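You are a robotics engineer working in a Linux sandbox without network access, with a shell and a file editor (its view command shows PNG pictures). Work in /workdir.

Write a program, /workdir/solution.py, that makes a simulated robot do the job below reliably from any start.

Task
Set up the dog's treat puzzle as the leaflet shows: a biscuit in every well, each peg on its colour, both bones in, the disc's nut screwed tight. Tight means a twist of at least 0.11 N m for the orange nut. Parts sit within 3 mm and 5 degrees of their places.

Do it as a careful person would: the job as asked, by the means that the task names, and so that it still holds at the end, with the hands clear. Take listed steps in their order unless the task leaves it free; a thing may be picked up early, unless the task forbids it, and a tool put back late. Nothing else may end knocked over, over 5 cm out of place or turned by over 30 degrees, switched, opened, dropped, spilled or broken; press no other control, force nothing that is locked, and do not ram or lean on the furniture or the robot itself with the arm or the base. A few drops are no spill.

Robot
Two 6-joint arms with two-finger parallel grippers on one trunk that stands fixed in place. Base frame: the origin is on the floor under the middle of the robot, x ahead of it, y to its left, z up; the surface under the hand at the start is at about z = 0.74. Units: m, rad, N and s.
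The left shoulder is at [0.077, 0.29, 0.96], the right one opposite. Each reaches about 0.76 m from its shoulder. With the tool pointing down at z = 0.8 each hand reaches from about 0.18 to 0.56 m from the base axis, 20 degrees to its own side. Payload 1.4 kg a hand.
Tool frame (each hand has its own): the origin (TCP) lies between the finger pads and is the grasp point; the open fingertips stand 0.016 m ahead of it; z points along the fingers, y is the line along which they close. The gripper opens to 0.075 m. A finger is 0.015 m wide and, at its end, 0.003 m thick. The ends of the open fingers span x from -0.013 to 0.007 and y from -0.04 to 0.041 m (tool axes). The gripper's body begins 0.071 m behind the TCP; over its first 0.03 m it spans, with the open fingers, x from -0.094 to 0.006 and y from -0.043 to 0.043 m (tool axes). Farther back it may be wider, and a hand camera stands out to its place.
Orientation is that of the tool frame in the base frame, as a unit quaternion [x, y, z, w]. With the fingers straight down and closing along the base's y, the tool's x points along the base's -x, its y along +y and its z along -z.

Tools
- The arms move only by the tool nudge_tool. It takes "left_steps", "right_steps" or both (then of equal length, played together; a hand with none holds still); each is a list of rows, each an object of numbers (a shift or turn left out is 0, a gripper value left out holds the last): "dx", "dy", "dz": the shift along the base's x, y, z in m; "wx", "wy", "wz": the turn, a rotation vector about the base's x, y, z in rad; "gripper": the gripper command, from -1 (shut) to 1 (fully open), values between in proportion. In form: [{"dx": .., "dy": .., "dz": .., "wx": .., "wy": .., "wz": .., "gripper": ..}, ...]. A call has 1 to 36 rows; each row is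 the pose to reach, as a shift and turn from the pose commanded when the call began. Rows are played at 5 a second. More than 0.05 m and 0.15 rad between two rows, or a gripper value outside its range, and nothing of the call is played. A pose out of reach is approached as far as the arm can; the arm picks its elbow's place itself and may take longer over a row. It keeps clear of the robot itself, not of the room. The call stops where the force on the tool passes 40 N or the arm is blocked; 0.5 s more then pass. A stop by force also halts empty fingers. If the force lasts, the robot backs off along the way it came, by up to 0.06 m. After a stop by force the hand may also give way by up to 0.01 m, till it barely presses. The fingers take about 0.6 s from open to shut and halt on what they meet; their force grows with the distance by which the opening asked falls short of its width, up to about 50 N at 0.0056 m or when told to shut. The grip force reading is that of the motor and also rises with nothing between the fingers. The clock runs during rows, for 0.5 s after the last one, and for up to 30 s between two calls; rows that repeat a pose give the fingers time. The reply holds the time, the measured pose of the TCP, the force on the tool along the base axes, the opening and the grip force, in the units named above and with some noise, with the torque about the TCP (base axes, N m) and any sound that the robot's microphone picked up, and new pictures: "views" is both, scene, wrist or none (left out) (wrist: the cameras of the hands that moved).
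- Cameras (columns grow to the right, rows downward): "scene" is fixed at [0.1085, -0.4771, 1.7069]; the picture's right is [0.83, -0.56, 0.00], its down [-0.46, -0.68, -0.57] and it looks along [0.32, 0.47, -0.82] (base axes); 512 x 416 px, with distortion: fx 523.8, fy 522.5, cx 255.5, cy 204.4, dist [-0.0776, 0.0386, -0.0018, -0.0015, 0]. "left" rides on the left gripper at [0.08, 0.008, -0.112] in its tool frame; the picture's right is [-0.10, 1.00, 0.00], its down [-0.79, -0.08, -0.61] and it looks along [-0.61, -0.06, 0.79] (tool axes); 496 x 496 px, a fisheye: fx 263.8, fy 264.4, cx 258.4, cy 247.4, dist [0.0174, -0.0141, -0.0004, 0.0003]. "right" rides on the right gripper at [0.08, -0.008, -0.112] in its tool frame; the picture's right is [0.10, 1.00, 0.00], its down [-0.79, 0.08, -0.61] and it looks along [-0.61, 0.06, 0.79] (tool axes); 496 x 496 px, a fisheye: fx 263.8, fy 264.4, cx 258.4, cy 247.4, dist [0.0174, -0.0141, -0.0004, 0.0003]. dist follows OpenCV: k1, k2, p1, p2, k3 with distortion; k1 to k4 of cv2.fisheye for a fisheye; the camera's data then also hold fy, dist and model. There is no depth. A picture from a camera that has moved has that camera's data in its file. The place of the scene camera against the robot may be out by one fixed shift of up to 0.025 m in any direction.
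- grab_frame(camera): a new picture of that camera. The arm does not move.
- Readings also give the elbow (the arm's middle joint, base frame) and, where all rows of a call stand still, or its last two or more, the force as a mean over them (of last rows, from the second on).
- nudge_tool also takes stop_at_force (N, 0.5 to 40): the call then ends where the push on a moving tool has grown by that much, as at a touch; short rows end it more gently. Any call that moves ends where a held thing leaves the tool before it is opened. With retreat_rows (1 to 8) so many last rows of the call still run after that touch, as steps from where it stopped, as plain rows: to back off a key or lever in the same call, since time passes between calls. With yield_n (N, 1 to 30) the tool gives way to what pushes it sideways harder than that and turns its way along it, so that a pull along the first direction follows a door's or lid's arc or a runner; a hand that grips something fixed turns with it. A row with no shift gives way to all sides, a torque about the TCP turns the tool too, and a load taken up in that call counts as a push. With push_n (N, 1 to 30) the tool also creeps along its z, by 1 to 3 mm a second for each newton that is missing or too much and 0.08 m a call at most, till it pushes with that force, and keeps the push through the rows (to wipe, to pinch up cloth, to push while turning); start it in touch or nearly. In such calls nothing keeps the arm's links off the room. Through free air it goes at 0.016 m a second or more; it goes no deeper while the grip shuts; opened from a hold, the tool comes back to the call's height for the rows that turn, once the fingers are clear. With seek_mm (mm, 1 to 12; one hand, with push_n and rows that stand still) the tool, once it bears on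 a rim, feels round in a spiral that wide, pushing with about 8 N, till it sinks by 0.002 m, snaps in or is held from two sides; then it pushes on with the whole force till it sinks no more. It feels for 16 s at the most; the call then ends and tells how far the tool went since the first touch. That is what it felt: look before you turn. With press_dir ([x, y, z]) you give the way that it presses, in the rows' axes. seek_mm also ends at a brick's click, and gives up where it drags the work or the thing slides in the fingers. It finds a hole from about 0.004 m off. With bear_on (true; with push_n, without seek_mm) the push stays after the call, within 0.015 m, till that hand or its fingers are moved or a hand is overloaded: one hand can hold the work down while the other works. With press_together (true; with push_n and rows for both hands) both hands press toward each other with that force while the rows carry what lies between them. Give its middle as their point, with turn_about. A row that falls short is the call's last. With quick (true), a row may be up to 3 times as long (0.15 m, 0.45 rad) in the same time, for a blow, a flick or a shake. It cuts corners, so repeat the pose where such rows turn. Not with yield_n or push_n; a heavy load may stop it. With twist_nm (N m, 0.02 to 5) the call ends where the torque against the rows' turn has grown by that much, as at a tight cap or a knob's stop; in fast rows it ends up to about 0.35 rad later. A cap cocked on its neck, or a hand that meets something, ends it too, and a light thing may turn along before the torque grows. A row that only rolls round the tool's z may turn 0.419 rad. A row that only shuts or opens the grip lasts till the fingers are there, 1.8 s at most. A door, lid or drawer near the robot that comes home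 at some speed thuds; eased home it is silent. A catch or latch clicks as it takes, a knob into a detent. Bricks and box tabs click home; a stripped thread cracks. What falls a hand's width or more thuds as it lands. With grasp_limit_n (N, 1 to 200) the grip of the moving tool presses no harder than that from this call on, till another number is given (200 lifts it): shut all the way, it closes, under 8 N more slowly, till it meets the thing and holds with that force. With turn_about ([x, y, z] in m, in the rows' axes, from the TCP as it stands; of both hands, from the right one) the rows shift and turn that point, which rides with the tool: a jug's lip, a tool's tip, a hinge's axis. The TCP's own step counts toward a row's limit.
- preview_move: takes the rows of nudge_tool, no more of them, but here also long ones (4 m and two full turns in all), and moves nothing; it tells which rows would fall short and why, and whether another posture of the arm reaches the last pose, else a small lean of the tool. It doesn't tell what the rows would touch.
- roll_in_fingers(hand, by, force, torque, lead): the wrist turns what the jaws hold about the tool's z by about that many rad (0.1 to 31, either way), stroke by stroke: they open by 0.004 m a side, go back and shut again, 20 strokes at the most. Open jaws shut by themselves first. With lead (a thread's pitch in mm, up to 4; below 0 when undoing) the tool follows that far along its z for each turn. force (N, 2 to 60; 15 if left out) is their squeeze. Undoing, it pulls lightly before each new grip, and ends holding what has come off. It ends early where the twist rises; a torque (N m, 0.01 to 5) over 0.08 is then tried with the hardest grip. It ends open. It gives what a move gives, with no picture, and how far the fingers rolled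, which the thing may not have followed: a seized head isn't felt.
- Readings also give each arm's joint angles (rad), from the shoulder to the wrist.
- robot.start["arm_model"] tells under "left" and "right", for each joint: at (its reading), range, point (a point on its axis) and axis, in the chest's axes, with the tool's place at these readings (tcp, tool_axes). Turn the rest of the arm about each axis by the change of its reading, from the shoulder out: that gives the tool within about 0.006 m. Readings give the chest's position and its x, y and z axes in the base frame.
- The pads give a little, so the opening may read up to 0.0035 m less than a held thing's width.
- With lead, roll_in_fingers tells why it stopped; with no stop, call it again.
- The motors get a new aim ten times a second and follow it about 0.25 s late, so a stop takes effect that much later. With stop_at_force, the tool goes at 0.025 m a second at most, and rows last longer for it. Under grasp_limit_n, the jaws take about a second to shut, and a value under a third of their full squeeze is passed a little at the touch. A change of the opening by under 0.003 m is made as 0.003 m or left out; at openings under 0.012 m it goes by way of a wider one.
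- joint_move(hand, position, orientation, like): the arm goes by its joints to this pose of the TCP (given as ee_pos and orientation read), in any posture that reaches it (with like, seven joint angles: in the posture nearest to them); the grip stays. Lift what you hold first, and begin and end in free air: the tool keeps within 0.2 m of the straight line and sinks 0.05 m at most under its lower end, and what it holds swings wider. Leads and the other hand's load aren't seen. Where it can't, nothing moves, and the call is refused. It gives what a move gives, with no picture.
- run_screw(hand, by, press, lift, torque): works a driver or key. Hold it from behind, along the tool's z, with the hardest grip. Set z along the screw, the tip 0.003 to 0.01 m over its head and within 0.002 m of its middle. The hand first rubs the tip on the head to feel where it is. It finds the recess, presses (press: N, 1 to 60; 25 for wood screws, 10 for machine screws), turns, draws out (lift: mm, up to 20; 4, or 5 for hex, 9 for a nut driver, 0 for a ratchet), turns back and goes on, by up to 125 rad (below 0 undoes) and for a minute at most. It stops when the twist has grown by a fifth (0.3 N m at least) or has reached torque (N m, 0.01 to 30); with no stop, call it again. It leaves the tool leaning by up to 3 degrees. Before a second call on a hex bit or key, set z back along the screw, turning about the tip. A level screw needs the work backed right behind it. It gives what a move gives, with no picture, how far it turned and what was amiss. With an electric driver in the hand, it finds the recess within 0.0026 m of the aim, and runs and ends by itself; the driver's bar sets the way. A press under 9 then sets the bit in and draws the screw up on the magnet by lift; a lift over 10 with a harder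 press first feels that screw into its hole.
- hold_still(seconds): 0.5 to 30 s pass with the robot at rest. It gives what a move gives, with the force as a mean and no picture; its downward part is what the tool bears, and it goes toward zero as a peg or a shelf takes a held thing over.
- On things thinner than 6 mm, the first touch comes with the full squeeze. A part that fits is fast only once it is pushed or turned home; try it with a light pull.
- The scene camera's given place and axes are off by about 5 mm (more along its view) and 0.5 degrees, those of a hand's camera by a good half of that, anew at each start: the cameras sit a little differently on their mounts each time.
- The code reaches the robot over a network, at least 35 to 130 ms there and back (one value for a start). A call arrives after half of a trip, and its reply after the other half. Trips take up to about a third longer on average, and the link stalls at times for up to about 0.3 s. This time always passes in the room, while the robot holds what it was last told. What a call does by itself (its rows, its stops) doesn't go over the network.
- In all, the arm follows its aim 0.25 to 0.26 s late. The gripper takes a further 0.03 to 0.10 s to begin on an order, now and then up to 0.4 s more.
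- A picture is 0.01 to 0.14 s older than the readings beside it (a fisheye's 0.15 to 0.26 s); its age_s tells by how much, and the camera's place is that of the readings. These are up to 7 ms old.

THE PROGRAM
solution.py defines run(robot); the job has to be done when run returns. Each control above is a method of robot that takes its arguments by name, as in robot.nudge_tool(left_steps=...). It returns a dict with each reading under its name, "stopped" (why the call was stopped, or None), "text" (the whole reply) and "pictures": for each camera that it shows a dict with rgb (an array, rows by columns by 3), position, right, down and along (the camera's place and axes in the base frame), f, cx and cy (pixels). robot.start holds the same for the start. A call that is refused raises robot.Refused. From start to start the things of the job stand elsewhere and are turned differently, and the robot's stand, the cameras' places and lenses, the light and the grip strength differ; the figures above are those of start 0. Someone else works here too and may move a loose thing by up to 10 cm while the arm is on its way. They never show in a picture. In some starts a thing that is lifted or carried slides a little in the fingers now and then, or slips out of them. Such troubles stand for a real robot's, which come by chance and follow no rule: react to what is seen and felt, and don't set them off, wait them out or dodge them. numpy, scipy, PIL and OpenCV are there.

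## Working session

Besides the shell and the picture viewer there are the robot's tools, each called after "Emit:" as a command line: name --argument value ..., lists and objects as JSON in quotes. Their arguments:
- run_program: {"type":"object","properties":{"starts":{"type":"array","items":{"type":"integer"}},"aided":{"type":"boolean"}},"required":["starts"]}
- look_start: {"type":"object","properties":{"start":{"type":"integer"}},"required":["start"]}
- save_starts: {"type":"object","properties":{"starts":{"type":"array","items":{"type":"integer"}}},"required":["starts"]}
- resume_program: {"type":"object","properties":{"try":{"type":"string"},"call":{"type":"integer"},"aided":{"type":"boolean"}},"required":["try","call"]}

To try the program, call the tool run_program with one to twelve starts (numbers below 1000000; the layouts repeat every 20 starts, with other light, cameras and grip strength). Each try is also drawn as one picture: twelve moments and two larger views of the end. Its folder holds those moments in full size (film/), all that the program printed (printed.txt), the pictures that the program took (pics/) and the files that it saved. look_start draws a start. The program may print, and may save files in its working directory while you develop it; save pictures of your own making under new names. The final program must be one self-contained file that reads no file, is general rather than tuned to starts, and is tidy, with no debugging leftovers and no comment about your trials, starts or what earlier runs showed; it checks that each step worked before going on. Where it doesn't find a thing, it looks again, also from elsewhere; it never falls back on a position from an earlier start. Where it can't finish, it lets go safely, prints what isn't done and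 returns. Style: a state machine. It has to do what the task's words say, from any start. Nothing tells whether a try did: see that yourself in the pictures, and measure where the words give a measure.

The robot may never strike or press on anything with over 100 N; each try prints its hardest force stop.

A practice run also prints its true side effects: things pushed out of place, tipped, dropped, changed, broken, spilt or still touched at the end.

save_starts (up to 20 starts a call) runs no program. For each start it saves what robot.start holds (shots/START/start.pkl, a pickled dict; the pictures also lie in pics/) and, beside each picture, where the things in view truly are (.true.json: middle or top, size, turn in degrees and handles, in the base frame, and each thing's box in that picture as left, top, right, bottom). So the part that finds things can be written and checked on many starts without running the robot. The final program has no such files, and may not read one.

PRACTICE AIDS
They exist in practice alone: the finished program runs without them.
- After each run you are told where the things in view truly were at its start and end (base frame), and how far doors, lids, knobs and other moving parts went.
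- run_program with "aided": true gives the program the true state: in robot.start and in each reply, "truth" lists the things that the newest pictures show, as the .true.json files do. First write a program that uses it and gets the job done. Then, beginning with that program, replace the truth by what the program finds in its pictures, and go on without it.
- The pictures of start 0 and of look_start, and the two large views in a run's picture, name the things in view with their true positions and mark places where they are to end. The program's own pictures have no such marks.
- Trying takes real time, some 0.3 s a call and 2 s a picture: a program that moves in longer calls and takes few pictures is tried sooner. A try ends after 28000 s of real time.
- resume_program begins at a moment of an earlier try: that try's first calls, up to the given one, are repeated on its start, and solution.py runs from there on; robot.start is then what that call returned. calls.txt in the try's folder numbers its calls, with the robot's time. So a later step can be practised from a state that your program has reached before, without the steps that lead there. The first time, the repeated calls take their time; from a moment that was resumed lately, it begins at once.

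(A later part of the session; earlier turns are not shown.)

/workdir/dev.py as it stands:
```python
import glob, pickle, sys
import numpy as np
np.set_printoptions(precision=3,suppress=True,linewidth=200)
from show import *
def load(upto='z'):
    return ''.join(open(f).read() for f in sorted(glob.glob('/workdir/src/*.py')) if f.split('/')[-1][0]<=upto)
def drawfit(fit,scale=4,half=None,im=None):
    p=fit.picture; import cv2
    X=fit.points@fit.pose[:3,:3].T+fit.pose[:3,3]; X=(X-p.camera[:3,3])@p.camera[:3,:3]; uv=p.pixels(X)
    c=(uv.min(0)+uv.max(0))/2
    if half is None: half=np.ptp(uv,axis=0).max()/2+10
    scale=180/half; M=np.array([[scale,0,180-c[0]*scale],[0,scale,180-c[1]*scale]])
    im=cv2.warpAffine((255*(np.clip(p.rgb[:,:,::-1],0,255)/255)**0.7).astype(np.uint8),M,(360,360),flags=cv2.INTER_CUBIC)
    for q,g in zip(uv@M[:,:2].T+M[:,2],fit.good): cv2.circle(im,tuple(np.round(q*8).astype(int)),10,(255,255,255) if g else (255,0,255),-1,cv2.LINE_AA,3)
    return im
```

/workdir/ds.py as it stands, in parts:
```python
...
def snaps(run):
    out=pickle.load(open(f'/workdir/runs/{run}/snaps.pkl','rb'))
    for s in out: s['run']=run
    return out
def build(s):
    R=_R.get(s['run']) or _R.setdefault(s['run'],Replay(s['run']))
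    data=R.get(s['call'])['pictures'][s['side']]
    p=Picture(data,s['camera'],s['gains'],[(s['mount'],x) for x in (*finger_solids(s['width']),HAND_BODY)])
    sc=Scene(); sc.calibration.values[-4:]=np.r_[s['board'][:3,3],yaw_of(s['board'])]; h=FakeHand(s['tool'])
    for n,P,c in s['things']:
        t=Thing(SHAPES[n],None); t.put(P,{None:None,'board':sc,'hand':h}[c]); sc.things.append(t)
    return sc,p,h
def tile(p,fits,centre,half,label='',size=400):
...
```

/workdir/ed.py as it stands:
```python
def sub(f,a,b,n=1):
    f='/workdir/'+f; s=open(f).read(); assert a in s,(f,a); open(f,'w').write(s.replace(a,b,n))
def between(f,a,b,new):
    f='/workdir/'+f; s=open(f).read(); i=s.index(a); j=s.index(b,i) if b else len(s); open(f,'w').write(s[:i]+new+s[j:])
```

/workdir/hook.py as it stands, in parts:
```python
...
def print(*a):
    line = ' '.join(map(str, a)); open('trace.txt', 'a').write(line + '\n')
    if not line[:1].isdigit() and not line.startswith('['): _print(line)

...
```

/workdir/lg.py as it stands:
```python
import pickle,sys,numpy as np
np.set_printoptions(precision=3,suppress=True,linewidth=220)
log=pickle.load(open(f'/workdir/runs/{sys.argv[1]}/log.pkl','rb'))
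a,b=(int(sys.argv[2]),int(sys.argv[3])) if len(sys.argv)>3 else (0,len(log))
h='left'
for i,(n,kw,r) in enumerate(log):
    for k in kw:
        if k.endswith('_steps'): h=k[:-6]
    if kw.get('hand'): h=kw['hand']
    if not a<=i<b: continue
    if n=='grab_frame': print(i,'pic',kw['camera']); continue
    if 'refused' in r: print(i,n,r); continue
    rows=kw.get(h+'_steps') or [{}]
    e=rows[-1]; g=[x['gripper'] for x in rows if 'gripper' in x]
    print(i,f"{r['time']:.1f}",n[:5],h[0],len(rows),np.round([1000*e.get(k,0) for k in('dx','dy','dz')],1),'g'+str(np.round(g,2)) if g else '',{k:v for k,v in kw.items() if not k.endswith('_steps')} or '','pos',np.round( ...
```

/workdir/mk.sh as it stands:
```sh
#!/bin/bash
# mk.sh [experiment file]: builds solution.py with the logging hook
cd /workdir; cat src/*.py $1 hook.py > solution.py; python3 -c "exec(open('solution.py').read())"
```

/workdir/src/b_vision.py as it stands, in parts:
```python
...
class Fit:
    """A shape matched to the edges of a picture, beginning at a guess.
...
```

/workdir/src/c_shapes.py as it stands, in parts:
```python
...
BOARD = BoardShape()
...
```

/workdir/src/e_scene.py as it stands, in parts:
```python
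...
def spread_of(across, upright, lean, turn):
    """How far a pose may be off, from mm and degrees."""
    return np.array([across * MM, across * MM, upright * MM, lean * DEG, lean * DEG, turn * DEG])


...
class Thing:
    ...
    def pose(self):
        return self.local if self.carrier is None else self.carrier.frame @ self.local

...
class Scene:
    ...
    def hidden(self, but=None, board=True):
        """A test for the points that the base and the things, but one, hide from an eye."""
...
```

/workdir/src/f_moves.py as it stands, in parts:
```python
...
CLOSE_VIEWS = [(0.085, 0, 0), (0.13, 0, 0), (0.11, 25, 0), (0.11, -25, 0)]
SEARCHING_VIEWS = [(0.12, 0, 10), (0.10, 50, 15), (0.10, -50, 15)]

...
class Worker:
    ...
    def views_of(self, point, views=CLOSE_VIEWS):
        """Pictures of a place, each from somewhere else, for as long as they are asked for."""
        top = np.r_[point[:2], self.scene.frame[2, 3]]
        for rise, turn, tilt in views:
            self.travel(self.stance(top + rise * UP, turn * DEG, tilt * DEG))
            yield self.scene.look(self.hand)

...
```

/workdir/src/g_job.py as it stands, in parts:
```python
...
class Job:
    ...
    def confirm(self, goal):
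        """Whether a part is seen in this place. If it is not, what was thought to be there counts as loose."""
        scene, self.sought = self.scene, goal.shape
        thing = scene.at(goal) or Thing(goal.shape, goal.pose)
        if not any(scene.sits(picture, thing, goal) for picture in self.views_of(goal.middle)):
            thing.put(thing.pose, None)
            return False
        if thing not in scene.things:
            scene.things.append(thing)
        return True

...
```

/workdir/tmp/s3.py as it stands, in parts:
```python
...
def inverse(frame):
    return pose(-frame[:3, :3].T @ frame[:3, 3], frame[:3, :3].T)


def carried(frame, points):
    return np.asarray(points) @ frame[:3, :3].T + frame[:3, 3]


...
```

View /workdir/tmp/a.png

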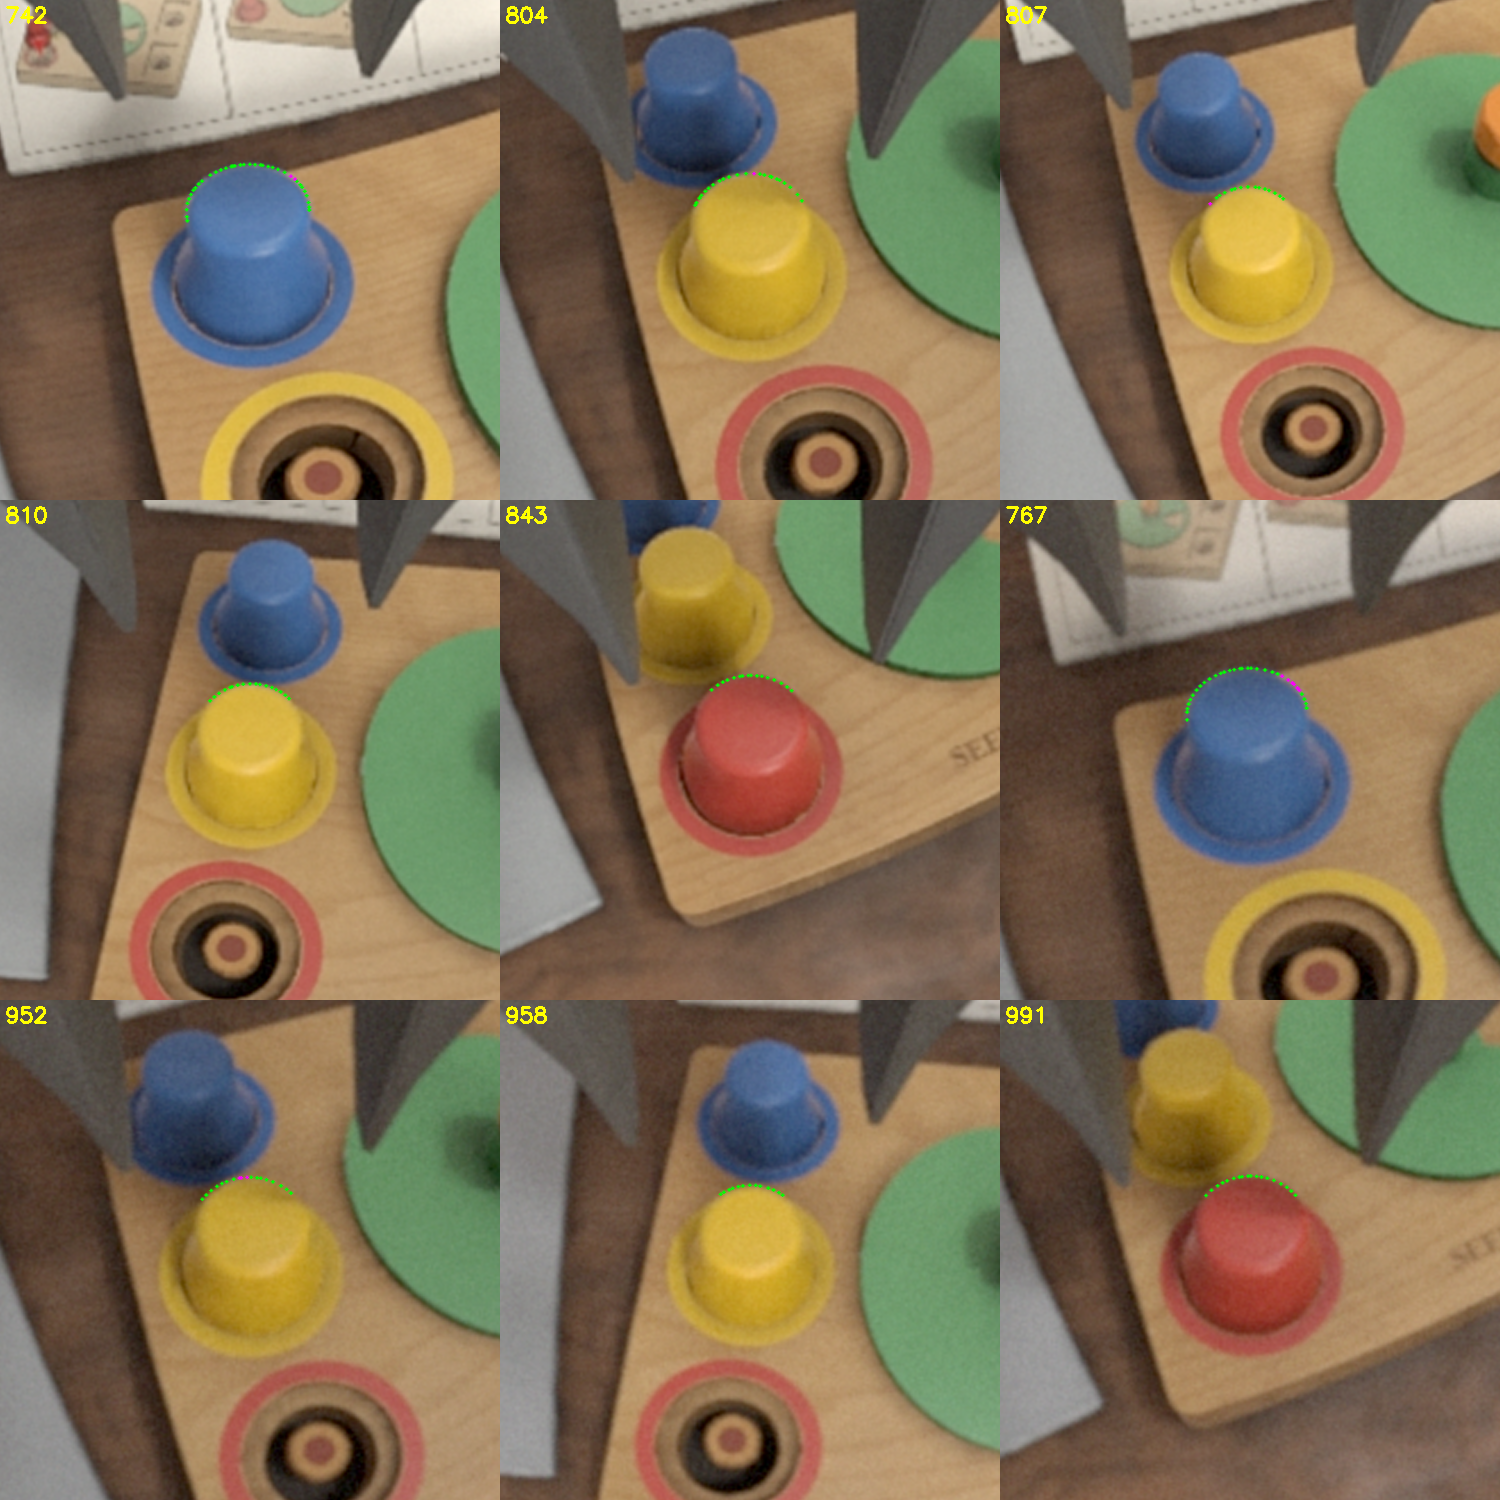

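```bash
cd /workdir && python3 - <<'E'
from ed import *
g='src/g_job.py'; f='src/f_moves.py'
sub(f,'SEARCHING_VIEWS = [','SLANTING_VIEWS = [(0.08, 0, 28), (0.08, 30, 28), (0.08, -30, 28), (0.10, 0, 10)]\nSEARCHING_VIEWS = [')
sub(g,"for picture in self.views_of(goal.middle)):\n            thing.put","for picture in self.views_of(goal.middle, SLANTING_VIEWS)):\n            thing.put")
E
./mk.sh && python3 -m pyflakes solution.py
```

```text
python3.13: No module named pyflakes
```

Emit:
run_program --starts '[7,8]'

```text
start 7: the program ran to its end; ended at 1628 s after 968 calls; force stops 0; side effects: none; picture: runs/021_start7/film.png
truly, at the start (base frame, m): treat puzzle base middle [0.53, 0.085, 0.779], turned -90.0 degrees; dog biscuit middle [0.443, -0.196, 0.757], turned -166.0 degrees; dog biscuit middle [0.457, -0.25, 0.757], turned -126.0 degrees; dog biscuit middle [0.471, -0.304, 0.757], turned -86.0 degrees; dog biscuit middle [0.495, -0.185, 0.757], turned -46.0 degrees; dog biscuit middle [0.509, -0.24, 0.757], turned -6.0 degrees; dog biscuit middle [0.523, -0.294, 0.757], turned 34.0 degrees; dog biscuit middle [0.547, -0.175, 0.757], turned 74.0 degrees; dog biscuit middle [0.561, -0.229, 0.757], turned 114.0 degrees; dog biscuit middle [0.575, -0.284, 0.757], turned 154.0 degrees; red peg middle [0.462, 0.368, 0.769], turned -168.0 degrees; yellow peg middle [0.449, 0.433, 0.769], turned -168.0 degrees; blue peg middle [0.476, 0.303, 0.769], turned -168.0 degrees; bone lid middle [0.636, -0.142, 0.76], turned -76.0 degrees; bone lid middle [0.654, -0.215, 0.76], turned -76.0 degrees; green disc middle [0.609, 0.399, 0.761], turned -138.0 degrees
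truly, at the end (base frame, m): treat puzzle base middle [0.53, 0.085, 0.779], turned -90.0 degrees; red peg middle [0.462, 0.196, 0.792], turned 168.0 degrees; yellow peg middle [0.531, 0.194, 0.792], turned 161.0 degrees; blue peg middle [0.599, 0.194, 0.792], turned -180.0 degrees; bone lid middle [0.583, -0.026, 0.783], turned -90.0 degrees; bone lid middle [0.478, -0.025, 0.783], turned -91.0 degrees; green disc middle [0.529, 0.085, 0.79], turned -88.0 degrees; orange nut middle [0.53, 0.085, 0.814], turned -51.0 degrees; grey peg board middle [0.565, 0.39, 0.744], turned -78.0 degrees; grey biscuit board middle [0.569, -0.223, 0.744], turned -76.0 degrees
None state  [] CALIBRATE
Setback at both bones in: the bone does not go in

start 8: the program ran to its end; ended at 1595 s after 989 calls; force stops 0; side effects: none; picture: runs/021_start8/film.png
truly, at the start (base frame, m): treat puzzle base middle [0.53, 0.085, 0.779], turned -90.0 degrees; dog biscuit middle [0.44, -0.187, 0.757], turned -168.0 degrees; dog biscuit middle [0.452, -0.242, 0.757], turned -128.0 degrees; dog biscuit middle [0.464, -0.297, 0.757], turned -88.0 degrees; dog biscuit middle [0.493, -0.179, 0.757], turned -48.0 degrees; dog biscuit middle [0.504, -0.234, 0.757], turned -8.0 degrees; dog biscuit middle [0.516, -0.289, 0.757], turned 32.0 degrees; dog biscuit middle [0.545, -0.171, 0.757], turned 72.0 degrees; dog biscuit middle [0.557, -0.226, 0.757], turned 112.0 degrees; dog biscuit middle [0.569, -0.281, 0.757], turned 152.0 degrees; red peg middle [0.462, 0.368, 0.769], turned -168.0 degrees; yellow peg middle [0.449, 0.433, 0.769], turned -168.0 degrees; blue peg middle [0.476, 0.303, 0.769], turned -168.0 degrees; bone lid middle [0.635, -0.142, 0.76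], turned -78.0 degrees; bone lid middle [0.651, -0.215, 0.76], turned -78.0 degrees; green disc middle [0.609, 0.399, 0.761], turned -138.0 degrees
truly, at the end (base frame, m): treat puzzle base middle [0.53, 0.085, 0.779], turned -90.0 degrees; red peg middle [0.462, 0.194, 0.792], turned 168.0 degrees; yellow peg middle [0.531, 0.194, 0.792], turned 161.0 degrees; blue peg middle [0.599, 0.194, 0.792], turned 180.0 degrees; bone lid middle [0.582, -0.025, 0.783], turned -90.0 degrees; bone lid middle [0.479, -0.025, 0.783], turned -90.0 degrees; green disc middle [0.53, 0.084, 0.79], turned -89.0 degrees; orange nut middle [0.53, 0.085, 0.814], turned -57.0 degrees; grey peg board middle [0.565, 0.39, 0.744], turned -78.0 degrees; grey biscuit board middle [0.565, -0.22, 0.744], turned -78.0 degrees
None state  [] CALIBRATE
Setback at both bones in: the bone does not go in
```

```bash
cd /workdir; for k in 7 8; do echo "== $k"; grep -v -e settle -e width -e state -e fits runs/021_start$k/trace.txt | sed -n '/plan bone/,$p' | cut -c1-170; done
```

```text
== 7
770 plan bone [644.3, -143.0, 749.6] right [15.0, 34.0, -15.0]
779 take bone [-0.3, -2.1, -4.9, -1.5, -0.4, -8.1] 0.96
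785 load bone [9.3, 0.4, 26.5] 0.95
788 load bone [9.7, 0.2, 26.2] 0.51
791 load bone [9.5, 0.3, 26.2] 0.24
791 bring bone [1.3, 0.4, 0.3, 2.4, -3.4, -2.4] [-1.  -1.2 -4.5]
795 load bone [9.5, 0.4, 26.3] 0.1
795 bring bone [0.4, -1.7, -1.8, 0.6, -1.7, -2.7] [ 0.3 -0.8 -4.2]
799 load bone [9.4, 0.3, 26.4] 0.13
799 bring bone [0.8, -0.7, 3.8, -1.5, -1.6, 2.4] [ 0.8 -2.5 -6. ]
803 load bone [9.6, 0.3, 26.3] 0.07
803 bring bone [-0.3, 0.9, -0.5, -0.5, -1.2, 2.2] [ 1.5 -3.2 -2.2]
806 load bone [9.3, 0.2, 26.6] 0.45
806 sink bone [-2.2, 0.1, -0.2, -1.9, 7.6, 1.2] [0.12, 0.21, 1.78]
812 sits bone [0.9, -0.9, -0.2, -3.5, 0.5, -5.5] (0.96, 158)
812 plan bone [663.6, -216.1, 748.7] right [15.0, 34.0, -15.0]
820 take bone [-0.7, -0.8, -4.1, 0.8, 3.0, -2.7] 0.98
826 load bone [8.0, 0.1, 26.3] 1.01
829 load bone [8.0, 0.2, 26.3] 0.15
832 load bone [8.1, 0.2, 26.3] 0.26
832 bring bone [0.2, -0.6, 0.7, 1.3, -4.4, -3.7] [ 0.1 -1.  -5.1]
835 load bone [8.2, 0.2, 26.3] 0.61
835 sink bone [-2.6, -3.1, -4.9, -10.4, -2.5, -4.1] [-0.48, -0.32, 3.87]
839 load bone [8.5, 0.3, 26.0] 1.23
839 sink bone [-5.5, -5.8, -5.4, -19.4, 9.3, 5.4] [-0.16, 0.17, 3.75]
843 load bone [8.8, 0.4, 25.8] 0.78
843 sink bone [-5.9, -5.4, -5.5, -13.2, 3.6, 3.1] [0.4, 0.18, 3.84]
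847 load bone [8.7, 0.4, 25.8] 0.88
852 load bone [8.7, 0.4, 25.8] 0.59
852 bring bone [-1.0, -1.7, -6.0, -5.8, 8.4, -0.3] [ 1.6 -0.5  0.2]
856 load bone [8.7, 0.4, 25.7] 0.24
856 bring bone [-0.0, -0.2, 1.2, 4.2, 0.3, -0.0] [ 0.6 -2.1 -5.8]
859 load bone [8.9, 0.4, 25.6] 0.96
859 sink bone [-4.9, -4.2, -5.3, -14.1, 9.0, -0.1] [-1.76, -0.8, 3.6]
863 load bone [9.2, 0.4, 25.4] 1.01
863 sink bone [-6.4, -4.1, -5.4, -16.2, 7.1, 7.5] [0.1, 0.41, 4.17]
867 load bone [9.2, 0.4, 25.2] 1.18
867 sink bone [-7.0, -3.5, -5.9, -10.3, 17.9, 2.5] [-0.54, -0.46, 3.56]
871 load bone [9.3, 0.4, 25.1] 0.91
877 load bone [9.5, 0.4, 25.1] 0.44
877 bring bone [-2.4, -1.1, -6.9, -6.0, 4.7, 1.8] [1.5 0.7 2.2]
881 load bone [9.5, 0.4, 25.0] 0.36
881 bring bone [0.8, -0.5, -1.4, -1.9, 6.1, -3.9] [-1.  -0.4 -4.8]
885 load bone [9.6, 0.4, 25.0] 0.58
885 sink bone [-2.9, -3.8, -5.1, -9.7, -2.8, -3.6] [-1.95, -0.99, 5.21]
889 load bone [9.8, 0.4, 24.8] 1.37
889 sink bone [-6.2, -6.7, -5.8, -17.8, 15.9, -0.3] [-0.59, -0.35, 3.94]
893 load bone [10.0, 0.5, 24.7] 1.7
893 sink bone [-6.4, -7.2, -5.8, -22.7, 19.1, -3.5] [-0.52, 0.05, 4.11]
Setback at both bones in: the bone does not go in
898 load bone [10.1, 0.4, 24.4] 0.2
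907 sits bone [] None
910 sits bone [] None
913 sits bone [] None
916 sits bone [] None
916 plan bone [342.4, 11.6, 744.6] right [48.0, 12.0, -48.0]
923 take bone [0.6, -1.5, 1.4, 1.4, 7.2, 0.8] 0.97
930 load bone [2.5, 0.1, 25.8] 0.54
933 load bone [2.5, 0.1, 25.9] 0.11
936 load bone [2.6, 0.2, 26.0] 0.43
936 bring bone [1.0, -0.6, -1.2, -0.8, -7.5, -8.4] [ 0.4 -2.4 -3.1]
940 load bone [2.5, 0.1, 26.1] 0.37
940 bring bone [0.6, 0.6, 2.3, 3.5, -5.5, 9.5] [ 1.3 -2.9 -4.3]
943 load bone [2.1, 0.0, 26.4] 0.07
943 sink bone [-1.2, -0.2, 1.0, 0.9, 0.7, 10.0] [-0.02, 0.06, 0.37]
949 sits bone [0.1, 0.0, -0.5, -4.3, -0.1, -16.5] (0.97, 149)
952 sits bone [1.0, -1.0, -0.2, -2.6, 1.4, -5.7] (0.99, 157)
955 sits bone [0.0, -0.0, -0.5, -3.8, -1.5, -17.7] (0.99, 151)
959 sits blue peg [0.6, -0.6, 0.3, 0.6, 0.7, -198.0] (0.89, 40)
962 sits yellow peg [0.1, -0.1, 0.1, 0.7, -0.1, -543.5] (0.94, 44)
965 sits red peg [-0.4, 1.0, -0.3, -0.9, -0.5, -413.5] (0.98, 45)
968 align disc [] -2.07 0.9
== 8
774 plan bone [640.3, -139.4, 750.5] right [11.0, 36.0, -11.0]
782 take bone [-0.9, 0.8, -1.9, 2.1, -5.4, -0.3] 0.94
786 load bone [8.1, 0.4, 24.8] 1.1
789 load bone [8.3, 0.3, 24.6] 0.22
792 load bone [8.3, 0.2, 24.6] 0.53
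792 bring bone [0.9, 0.2, 2.2, 6.6, -6.6, -7.0] [-0.9  0.3 -3.8]
795 load bone [8.3, 0.2, 24.8] 0.12
795 sink bone [-1.2, -0.5, 0.3, -0.3, 2.0, -6.0] [-0.02, -0.28, 1.73]
801 sits bone [0.1, 0.4, -0.1, -5.5, -2.3, 3.0] (0.97, 154)
801 plan bone [659.5, -214.7, 749.1] right [12.0, 36.0, -12.0]
807 take bone [-2.1, -0.8, -4.2, -3.6, 3.7, 1.9] 0.98
812 load bone [10.0, 0.2, 26.6] 0.88
815 load bone [10.0, 0.2, 26.8] 0.06
818 load bone [10.0, 0.2, 26.9] 0.29
818 bring bone [0.6, 0.1, -1.2, 1.2, -5.0, -7.0] [-0.9  0.3 -1.6]
821 load bone [10.1, 0.2, 26.8] 0.75
821 sink bone [-4.0, -3.9, -5.4, -10.5, 7.9, -6.2] [-0.8, -0.68, 2.99]
825 load bone [10.4, 0.3, 26.5] 0.84
825 sink bone [-4.1, -6.0, -5.4, -12.8, 7.1, -3.5] [-0.06, -0.06, 3.41]
829 load bone [10.6, 0.4, 26.4] 1.07
829 sink bone [-6.2, -4.4, -5.5, -16.2, 9.4, 0.0] [0.48, 0.68, 3.7]
833 load bone [10.6, 0.4, 26.3] 0.81
839 load bone [10.6, 0.3, 26.2] 1.11
839 bring bone [-2.0, -1.8, -8.6, -10.1, 16.6, 2.7] [0.9 1.7 4. ]
843 load bone [10.6, 0.4, 26.2] 0.37
843 bring bone [-0.1, -0.8, 0.6, 3.0, -5.7, -4.5] [-1.1 -0.1 -4.7]
846 load bone [10.7, 0.3, 26.1] 0.47
846 sink bone [-2.7, -3.1, -5.2, -8.2, -0.9, -5.0] [-1.06, -0.43, 4.01]
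850 load bone [10.9, 0.4, 26.1] 1.09
850 sink bone [-5.6, -6.1, -5.4, -18.2, 5.5, -1.6] [-0.62, -0.22, 4.1]
854 load bone [11.0, 0.5, 26.0] 1.18
854 sink bone [-5.8, -4.3, -5.7, -15.2, 13.9, 0.6] [-0.19, -0.03, 3.53]
858 load bone [11.1, 0.5, 25.8] 0.69
864 load bone [11.1, 0.4, 25.7] 0.79
864 bring bone [-1.8, -2.3, -8.0, -8.0, 11.4, -1.2] [0.6 1.2 3.8]
868 load bone [11.1, 0.4, 25.7] 0.22
868 bring bone [0.5, -0.3, 0.0, -3.3, -1.7, -2.9] [-1.2 -1.1 -4.2]
871 load bone [11.1, 0.4, 25.7] 1.12
871 sink bone [-4.8, -4.4, -5.5, -16.0, 11.3, -2.1] [-0.64, 0.23, 3.69]
875 load bone [11.1, 0.4, 25.6] 1.36
875 sink bone [-6.9, -3.3, -5.7, -17.8, 15.8, 8.9] [-0.65, -0.15, 3.44]
879 load bone [11.2, 0.4, 25.6] 1.55
879 sink bone [-6.4, -4.5, -5.7, -20.6, 17.4, 1.3] [-0.3, 0.04, 4.08]
Setback at both bones in: the bone does not go in
884 load bone [11.3, 0.5, 25.5] 0.53
893 sits bone [] None
896 sits bone [] None
899 sits bone [] None
902 sits bone [] None
902 plan bone [341.0, 7.7, 742.1] right [47.0, 14.0, -47.0]
910 take bone [-0.6, -0.8, -0.4, -2.7, -3.4, 2.3] 0.97
914 load bone [2.3, 0.1, 24.1] 0.84
917 load bone [2.4, 0.0, 24.0] 0.09
922 load bone [2.4, 0.0, 24.1] 0.15
922 bring bone [1.0, 0.1, -1.1, 0.9, -2.4, 0.6] [-0.5 -0.8 -2.8]
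926 load bone [2.3, 0.1, 24.1] 0.07
926 bring bone [0.1, -0.3, 1.4, -0.6, 1.0, 1.0] [ 0.5 -0.7 -3.8]
929 load bone [2.3, 0.1, 24.2] 0.27
929 sink bone [-1.6, -1.0, -4.0, -3.8, -2.6, 0.7] [-1.48, -0.91, 3.04]
933 load bone [2.3, 0.1, 24.2] 1.73
933 sink bone [-6.5, -0.5, -3.2, -5.5, 29.7, 8.1] [-0.4, -0.29, 2.61]
937 load bone [2.2, 0.1, 24.2] 1.68
937 sink bone [-6.6, -0.5, -3.2, -3.8, 29.1, 2.6] [-0.5, -0.33, 2.71]
941 load bone [2.3, 0.0, 24.1] 0.4
944 load bone [2.3, 0.0, 24.0] 0.48
944 bring bone [-0.6, 1.1, -1.7, 4.3, 7.2, 4.7] [ 0.5 -0.7 -2.4]
948 load bone [2.3, 0.1, 24.1] 0.29
948 bring bone [-1.1, -1.4, -1.1, -3.9, 3.4, -0.0] [-0.1  0.4 -4.1]
952 load bone [2.2, 0.0, 24.1] 0.63
952 bring bone [1.7, 0.6, 4.1, 1.1, -10.9, -2.6] [-1.2 -1.  -5.2]
956 load bone [2.4, 0.0, 24.1] 0.05
956 bring bone [0.3, 0.0, -0.8, 0.7, -0.4, -2.3] [ 0.6 -0.4 -1.1]
960 load bone [2.4, 0.1, 24.1] 0.37
960 sink bone [-1.7, -1.2, -4.2, -6.3, 1.0, -4.2] [-0.36, -0.34, 2.85]
964 load bone [2.2, 0.0, 24.4] 0.15
964 sink bone [-2.0, -0.0, 1.6, -2.0, 1.8, 3.5] [0.04, 0.28, 1.66]
970 sits bone [0.5, 0.3, -0.4, -4.6, 1.7, -3.9] (0.96, 151)
973 sits bone [0.5, 0.5, -0.1, -3.6, -0.2, 7.9] (0.95, 151)
976 sits bone [0.5, 0.4, -0.3, -4.5, 0.4, -3.3] (0.98, 152)
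980 sits blue peg [0.5, -0.6, 0.2, 0.8, 0.6, -207.5] (0.91, 42)
983 sits yellow peg [-0.1, -0.6, 0.1, 1.1, -0.1, -550.4] (1.0, 46)
986 sits red peg [-0.5, 0.3, -0.2, 0.4, -0.7, -424.7] (1.0, 44)
989 align disc [] -1.22 0.9
```

```bash
cd /workdir && export OMP_NUM_THREADS=1 OPENBLAS_NUM_THREADS=1 && cat > u12.py <<'E'
from ds import *
out=[]
for run,calls in (('021_start7',(831,834,855,858)),('021_start8',(817,820,925,928))):
  for s in snaps(run):
    if s['call'] in calls:
        sc,p,h=build(s); t=[t for t in sc.things if t.carrier is h][0]
        fit=Fit(p,t.shape,t.pose,spread_of(.05,.05,.02,.02),(3,2),sc.hidden(t))
        fb=Fit(p,BOARD,sc.frame,spread_of(.05,.05,.02,.02),(3,2),sc.hidden(board=False))
        print(s['call'],s['board_fit'],fit.share,np.round(carried(inverse(sc.frame),t.pose[:3,3])*1000,1))
        out.append(tile(p,[fit,fb],t.middle,85,str(s['call']),480))
print(len(out))
cv2.imwrite('tmp/a.png',np.vstack([np.hstack(out[k:k+4]) for k in (0,4)]))
E
python3 u12.py; python3 lg.py 021_start7 827 836 | cut -c1-260
```

```text
831 (0.9081632653061225, 178) 0.9813664596273292 [ -52.3 -109.5    3.3]
834 (0.8778280542986425, 194) 0.937888198757764 [ -49.3 -106.9   -1.1]
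855 (0.8214285714285714, 161) 0.9156626506024096 [ -51.9 -109.8    2.8]
858 (0.82, 164) 0.891566265060241 [ -46.9 -105.8   -0.7]
817 (0.8826086956521739, 203) 0.9096385542168675 [ -52.8 -110.1    5.2]
820 (0.8597285067873304, 190) 0.9696969696969697 [ -47.9 -106.1   -0.6]
925 (0.9428571428571428, 165) 1.0 [ -52.2 -109.8    2.6]
928 (0.9776536312849162, 175) 0.9930555555555556 [ -50.4 -109.    -2. ]
8
827 1431.1 hold_ r 1 [0 0 0]  {'seconds': 0.5} pos [473.5 -27.4 812.1] F [0.41, -0.29, 0.23] Tz -0.01 w 0.0135 19.9  
828 pic right
829 1432.8 nudge r 4 [-0.4 -0.1 -9.7]   pos [473.  -27.8 803.2] F [-0.1, 0.5, -0.2] Tz 0.0 w 0.0135 20.5  
830 1434.0 hold_ r 1 [0 0 0]  {'seconds': 0.5} pos [472.9 -27.8 803.1] F [0.22, -0.4, 0.28] Tz 0.05 w 0.0135 20.1  
831 pic right
832 1436.1 nudge r 6 [ -0.1   0.1 -15.2]   pos [475.6 -25.2 798.1] F [-0.2, -0.3, 4.3] Tz 0.02 w 0.0135 19.9  
833 1437.3 hold_ r 1 [0 0 0]  {'seconds': 0.5} pos [475.6 -25.2 798.1] F [-0.48, -0.32, 3.87] Tz 0.01 w 0.0135 20.6  
834 pic right
835 1442.5 nudge r 20 [-0.2  0.2  5.4]   pos [477.7 -22.7 798.5] F [1.6, 0.1, 1.8] Tz 0.01 w 0.0135 20.7  
```

View /workdir/tmp/a.png

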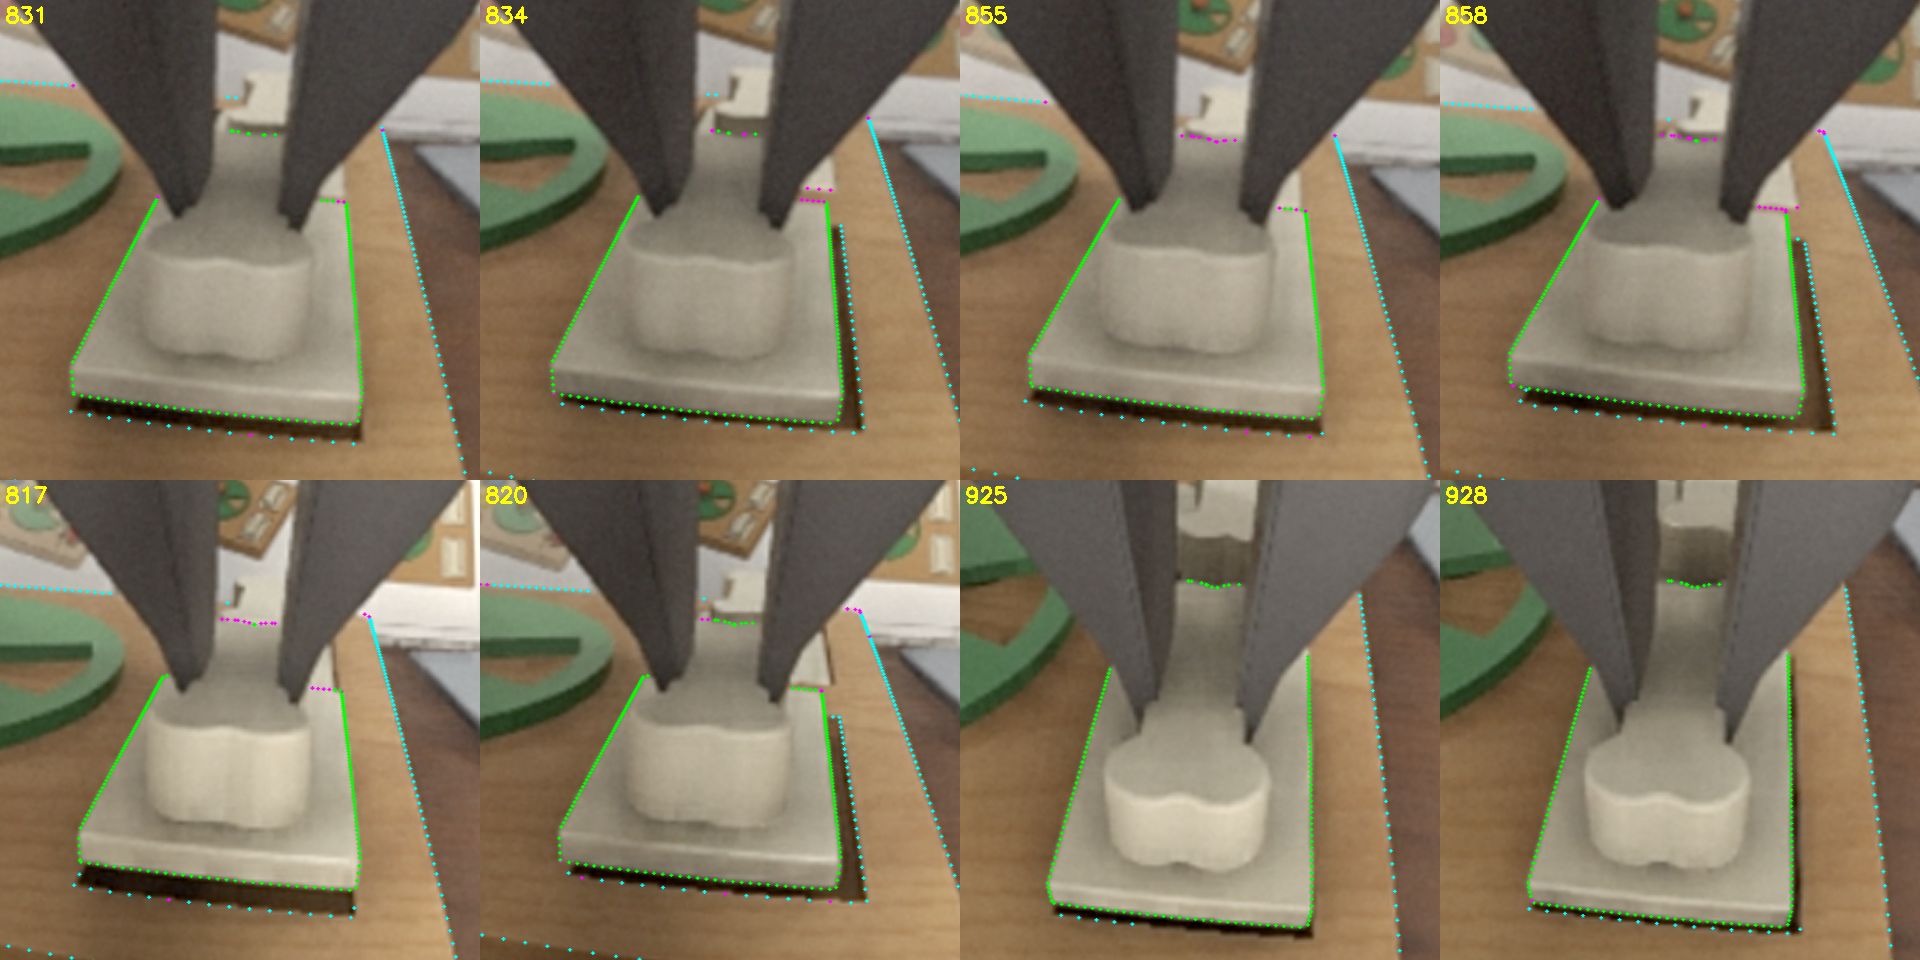

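```bash
cd /workdir && cat lg.py; cat > u13.py <<'E'
import pickle,numpy as np,sys
for run in sys.argv[1:]:
    L=pickle.load(open(f'/workdir/runs/{run}/log.pkl','rb'))
    def down(e):
        if e[0]!='nudge_tool': return None
        side='left' if 'left_steps' in e[1] else 'right'; r=e[1][side+'_steps'][-1]
        return (side,np.array([r['dx'],r['dy'],r['dz']])*1000) if r['dz']<-0.004 and abs(r['dx'])+abs(r['dy'])<0.003 else None
    for i in range(4,len(L)):
        a,b=down(L[i-3]),down(L[i])
        if a and b and L[i-1][0]=='grab_frame' and L[i-2][2][b[0]+'_width']<0.036:
            s=b[0]; p0=np.array(L[i-2][2][s+'_ee_pos']); p1=np.array(L[i][2][s+'_ee_pos']); pm=np.array(L[i-3][2][s+'_ee_pos'])
            d=(p1-p0)*1000; sh=np.array([0.077,0.29 if s=='left' else -0.29]); u=p0[:2]-sh; R=np.linalg.norm(u); u/=R; v=np.array([-u[1],u[0]])
            e=d[:2]-b[1][:2]
            print(run[-2:],i,s[0],'w %.0f R %.2f'%(L[i][2][s+'_width']*1000,R),'cmd',b[1].round(1),'dz %.1f'%d[2],'radial %.1f tang %.1f'%(e@u,e@v),'F %.1f'%L[i][2][s+'_ft_force'][2],'dq',((np.array(L[i][2][s+'_joint angles'])-L[i-2][2][s+'_joint angles'])*1000).round()[[0,1,3,4]])
E
python3 u13.py 021_start7 021_start8; grep -v -e settle -e width -e state -e fits -e load runs/021_start7/trace.txt | sed -n '/plan disc/,/plan bone/p' | grep -v -e stroke -e seen -e wind | cut -c1-150
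```

```text
import pickle,sys,numpy as np
np.set_printoptions(precision=3,suppress=True,linewidth=220)
log=pickle.load(open(f'/workdir/runs/{sys.argv[1]}/log.pkl','rb'))
a,b=(int(sys.argv[2]),int(sys.argv[3])) if len(sys.argv)>3 else (0,len(log))
h='left'
for i,(n,kw,r) in enumerate(log):
    for k in kw:
        if k.endswith('_steps'): h=k[:-6]
    if kw.get('hand'): h=kw['hand']
    if not a<=i<b: continue
    if n=='grab_frame': print(i,'pic',kw['camera']); continue
    if 'refused' in r: print(i,n,r); continue
    rows=kw.get(h+'_steps') or [{}]
    e=rows[-1]; g=[x['gripper'] for x in rows if 'gripper' in x]
    print(i,f"{r['time']:.1f}",n[:5],h[0],len(rows),np.round([1000*e.get(k,0) for k in('dx','dy','dz')],1),'g'+str(np.round(g,2)) if g else '',{k:v for k,v in kw.items() if not k.endswith('_steps')} or '','pos',np.round(np.array(r[h+'_ee_pos'])*1000,1),'F',r.get(h+'_mean force',r[h+'_ft_force']),'Tz',r[h+'_torque'][2],'w',r[h+'_width'],r[h+'_grasp_force'],('q',r[h+'_joint angles']) if len(sys.argv)>4 else '',(r['stopped'] or '')[:90])
t7 96 l w 19 R 0.52 cmd [  0.1   0.5 -24. ] dz -22.3 radial -0.5 tang 1.0 F 0.8 dq [ -2.  33.  37. -74.]
t7 143 l w 19 R 0.39 cmd [ -0.5  -0.4 -15.2] dz -14.7 radial 1.1 tang 0.4 F 0.4 dq [  0.  24.  23. -52.]
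t7 189 l w 19 R 0.46 cmd [ -0.    0.1 -12.4] dz -10.3 radial 1.2 tang -0.9 F 0.5 dq [  2.  16.  14. -35.]
t7 217 r w 19 R 0.58 cmd [ -0.1   0.2 -18.6] dz -19.4 radial -0.6 tang -0.4 F -0.4 dq [  0.  21.  36. -56.]
t7 277 l w 19 R 0.51 cmd [ -0.1   0.  -11.2] dz -9.0 radial 1.3 tang 0.3 F -0.1 dq [  0.   2.  33. -48.]
t7 304 r w 19 R 0.54 cmd [  0.3   0.1 -15.7] dz -15.1 radial -1.3 tang 0.2 F 0.6 dq [  0.  12.  36. -47.]
t7 330 r w 19 R 0.58 cmd [ -0.   -0.4 -16.6] dz -14.3 radial 0.3 tang -0.7 F 0.4 dq [ -2.  21.  17. -37.]
t7 353 r w 19 R 0.56 cmd [ -0.1  -0.4 -19.6] dz -19.7 radial 0.8 tang 0.9 F 1.1 dq [  0.  29.  26. -54.]
t7 382 r w 19 R 0.48 cmd [  0.1   0.1 -21. ] dz -19.6 radial 0.7 tang 0.0 F 0.1 dq [  0.  28.  28. -56.]
t7 414 l w 30 R 0.49 cmd [ -0.3  -0.1 -16.1] dz -16.2 radial -1.2 tang 0.2 F 0.1 dq [ -2.  12.  46. -54.]
t7 523 l w 33 R 0.50 cmd [ -0.3   1.5 -17.8] dz -4.3 radial 1.3 tang -1.0 F 6.2 dq [  0.  -8.  37. -37.]
t7 552 l w 33 R 0.50 cmd [ -1.4  -1.3 -22.2] dz -14.4 radial -0.3 tang -0.4 F 2.1 dq [  2.  -2.  61. -61.]
t7 705 l w 33 R 0.53 cmd [  0.    0.9 -16.2] dz -12.2 radial 0.3 tang -1.8 F 1.6 dq [  1.   6.  42. -48.]
t7 732 l w 33 R 0.46 cmd [  0.3   0.3 -14.4] dz -8.2 radial 0.6 tang -1.0 F 2.8 dq [  2.   9.  16. -28.]
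t7 761 l w 32 R 0.40 cmd [ -0.1  -0.  -15.8] dz -12.5 radial 0.5 tang -0.5 F 2.6 dq [  2.  21.  14. -37.]
t7 803 r w 14 R 0.57 cmd [ -0.1   0.3 -16.2] dz -10.8 radial 1.1 tang 0.2 F 2.2 dq [  2.   6.  33. -47.]
t7 832 r w 14 R 0.47 cmd [ -0.1   0.1 -15.2] dz -5.0 radial 3.7 tang 0.5 F 4.3 dq [  2.  10.   9. -35.]
t7 856 r w 14 R 0.47 cmd [ -0.2   0.3 -14.8] dz -4.5 radial 5.9 tang -0.5 F 3.6 dq [  0.  12.  10. -49.]
t7 881 r w 14 R 0.47 cmd [  0.4  -0.2 -16.1] dz -6.8 radial 4.0 tang 0.6 F 2.8 dq [  0.  19.   4. -41.]
t7 940 r w 14 R 0.48 cmd [ -0.5   0.4 -13.8] dz -8.8 radial 1.9 tang -0.4 F 0.6 dq [  1.   8.  21. -35.]
t8 106 l w 19 R 0.52 cmd [  0.   -0.4 -18.3] dz -17.6 radial -0.6 tang 0.1 F 0.4 dq [  0.  28.  25. -56.]
t8 162 l w 19 R 0.39 cmd [ -0.2  -0.6 -15.3] dz -16.0 radial -1.4 tang -0.3 F 0.3 dq [  3.  26.  28. -51.]
t8 211 l w 19 R 0.46 cmd [ -0.2  -0.2 -15.5] dz -14.8 radial 0.5 tang 0.6 F 0.4 dq [  0.  10.  43. -65.]
t8 259 l w 19 R 0.51 cmd [ -0.1  -0.3 -19.7] dz -22.1 radial -1.2 tang 1.0 F -0.2 dq [ -2.  14.  59. -76.]
t8 284 r w 19 R 0.57 cmd [ -0.1  -0.4 -21.1] dz -22.7 radial -0.3 tang -0.4 F 0.0 dq [  0.  28.  37. -63.]
t8 316 r w 18 R 0.58 cmd [ -0.5  -0.5 -19.3] dz -21.3 radial 0.3 tang 0.4 F -0.4 dq [  0.  24.  35. -58.]
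t8 345 r w 19 R 0.53 cmd [ -0.   -0.2 -17.3] dz -18.2 radial 0.6 tang 0.2 F 0.5 dq [  0.  19.  35. -56.]
t8 370 r w 19 R 0.56 cmd [ -0.   -0.2 -14.1] dz -14.1 radial 0.3 tang -1.5 F 1.2 dq [ -3.  18.  20. -38.]
t8 396 r w 18 R 0.47 cmd [  0.1  -0.4 -19.5] dz -19.7 radial 0.6 tang 0.7 F 1.1 dq [ -1.  21.  38. -63.]
t8 429 l w 30 R 0.49 cmd [ -0.2  -0.1 -16.1] dz -15.8 radial 0.2 tang 0.7 F -0.8 dq [  0.  18.  33. -49.]
t8 508 l w 33 R 0.49 cmd [  0.1  -0.4 -21.2] dz -13.5 radial -0.8 tang 0.1 F 3.6 dq [  1.   0.  56. -57.]
t8 675 l w 32 R 0.52 cmd [  0.4  -1.  -15.1] dz -5.5 radial 1.7 tang -0.2 F 3.3 dq [  2.   2.  19. -34.]
t8 721 l w 32 R 0.46 cmd [  0.    0.  -14.2] dz -6.2 radial 0.1 tang 0.7 F 0.6 dq [  0.   0.  24. -30.]
t8 761 l w 33 R 0.39 cmd [  0.1   0.  -14.6] dz -10.5 radial 0.2 tang -0.5 F 6.3 dq [  0.  16.  17. -36.]
t8 792 r w 14 R 0.56 cmd [ -0.2   0.1 -14.1] dz -8.2 radial 1.8 tang -0.5 F 2.3 dq [  0.   1.  35. -49.]
t8 818 r w 14 R 0.47 cmd [ -0.5   0.2 -16.1] dz -6.5 radial 6.1 tang -0.1 F 2.3 dq [  0.  19.   3. -41.]
t8 843 r w 14 R 0.47 cmd [  0.1  -0.4 -15.2] dz -4.9 radial 3.8 tang 0.9 F 3.8 dq [  1.  11.   9. -35.]
t8 868 r w 14 R 0.47 cmd [  0.2  -0.3 -16.1] dz -5.5 radial 5.9 tang 0.8 F 3.9 dq [  0.  15.   8. -52.]
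t8 926 r w 14 R 0.47 cmd [  0.1   0.1 -14.3] dz -5.3 radial 1.2 tang 1.1 F 3.4 dq [  2.   9.   3. -18.]
t8 956 r w 14 R 0.47 cmd [ -0.1   0.2 -16. ] dz -6.8 radial 1.9 tang -0.2 F 2.6 dq [  0.   6.  18. -31.]
388 plan disc [614.4, 397.9, 754.1] left [10.0, 22.0, -34.0]
396 take disc [-1.1, -0.9, -3.7, 0.8, 7.5, -7.3] 0.97
410 bring disc [0.9, -1.0, -1.4, -0.4, -6.2, -2.4] [ 0.8 -0.2  1.6]
414 bring disc [-0.9, 0.0, -0.1, 2.1, 3.1, 0.6] [ 1.6 -1.1  0.1]
419 sink disc [0.5, -0.1, 0.1, 1.0, 2.7, 1.1] [-1.77, 0.58, 0.24]
425 sits disc [-0.3, -0.0, -0.1, 0.8, -3.2, -0.6] (0.95, 333)
428 align disc [] 82.2 0.9
436 take disc [-0.4, 1.5, -0.2, 1.7, 5.0, 6.5] 0.78
446 align disc [] 1.86 0.89
452 take disc [0.2, -1.7, -1.7, -0.4, 1.5, -3.5] 0.9
462 align disc [] 0.59 0.9
462 plan nut [678.6, -272.4, 748.2] right [3.0, 36.0, 42.0]
471 take nut [-2.0, -1.9, -5.3, -6.8, -7.5, -3.3] 0.93
487 plan nut [369.6, -0.7, 742.6] left [-44.0, 18.0, 70.0]
494 take nut [-0.2, 0.4, -2.3, 12.4, -4.7, -1.3] 0.91
507 bring nut [1.3, -0.5, -0.4, 3.1, -14.8, 2.3] [ 0.6  1.3 -0.4]
511 bring nut [-0.7, -1.6, 4.7, -1.6, -2.3, -3.5] [ 1.9  0.9 -0.8]
515 bring nut [0.2, -0.8, -3.0, 0.9, 5.9, -3.1] [ 1.3 -0.7  3.9]
519 bring nut [-0.1, 2.0, -2.6, -1.9, 3.7, 0.5] [ 1.4 -1.5  0.9]
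523 bring nut [-0.7, 0.9, 1.1, 0.1, 6.3, 1.3] [ 1.4  0.5 -1.7]
526 nut on nut [2.0, -0.9, 6.0, -7.5, -6.8, -6.2] [3.33, -2.18, 5.73]
528 pull nut [-2.2, 0.8, 4.2, 4.8, 13.0, 0.1] [0.2, -0.5, -1.0]
536 bring nut [1.1, -2.3, 2.3, 5.3, -20.4, 1.0] [-0.3 -0.1 -0.5]
540 bring nut [2.6, 1.5, 1.9, -6.8, 0.4, -0.7] [ 0.8 -2.4  1.8]
544 bring nut [-2.0, 3.4, -4.0, 2.1, 10.2, 1.4] [ 3.4 -0.8  3.7]
548 bring nut [-1.0, -2.0, 0.1, -2.2, 16.4, -0.7] [ 1.4  2.5 -0.4]
552 bring nut [-1.2, -0.8, -3.1, -2.8, 3.7, -0.9] [ 0.4  0.5 -0.2]
555 nut on nut [0.1, -0.1, -0.4, -5.5, 5.1, -1.7] [-1.96, 1.09, 2.99]
557 pull nut [0.1, 0.1, 0.9, 4.6, 8.8, -3.8] [-0.8, 0.6, -2.5]
567 take nut [0.7, -0.1, -0.4, 6.5, -7.6, -0.7] 0.91
676 held nut [] 0.34 0.24
679 plan blue peg [480.0, 303.0, 752.0] left [0.0, 22.0, -11.0]
687 take blue peg [-1.4, -0.7, -1.0, -5.3, -8.8, -6.2] 0.93
701 bring blue peg [1.9, 0.3, -0.1, 1.4, -1.1, -3.2] [ 0.1 -2.1 -1.4]
705 bring blue peg [-0.7, 0.6, -1.2, -5.0, -2.8, 4.2] [ 1.9 -1.8 -1.5]
708 sink blue peg [-0.8, 0.7, 0.9, -4.7, 1.3, 4.0] [0.53, 0.18, 1.69]
714 sits blue peg [0.2, -0.5, 0.1, -0.0, 0.4, -1.2] (0.96, 44)
714 plan yellow peg [453.3, 433.5, 750.8] left [19.0, 10.0, -31.0]
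720 take yellow peg [-3.0, 0.3, 0.1, 5.1, 5.9, 3.2] 1.0
732 bring yellow peg [0.2, 0.8, 1.8, -4.0, -7.8, -1.7] [ 0.5 -1.9 -2.3]
735 sink yellow peg [-0.8, 0.4, 0.4, -4.0, -5.6, 0.9] [0.93, -0.25, 2.66]
741 sits yellow peg [0.2, -0.2, 0.1, 0.7, -0.2, 0.0] (0.87, 40)
741 plan red peg [468.4, 367.5, 749.7] left [9.0, 10.0, -24.0]
749 take red peg [-0.7, 0.9, -2.9, -1.2, 4.8, -0.2] 0.96
761 bring red peg [-0.4, -0.8, -0.6, -3.9, -4.8, -5.5] [ 0.1 -0.4 -0.5]
764 sink red peg [-0.7, -0.5, 1.8, -2.7, -7.0, -4.6] [-0.07, 0.55, 2.72]
770 sits red peg [-0.3, 1.2, -0.4, -1.1, -0.3, 0.3] (1.0, 48)
770 plan bone [644.3, -143.0, 749.6] right [15.0, 34.0, -15.0]
```

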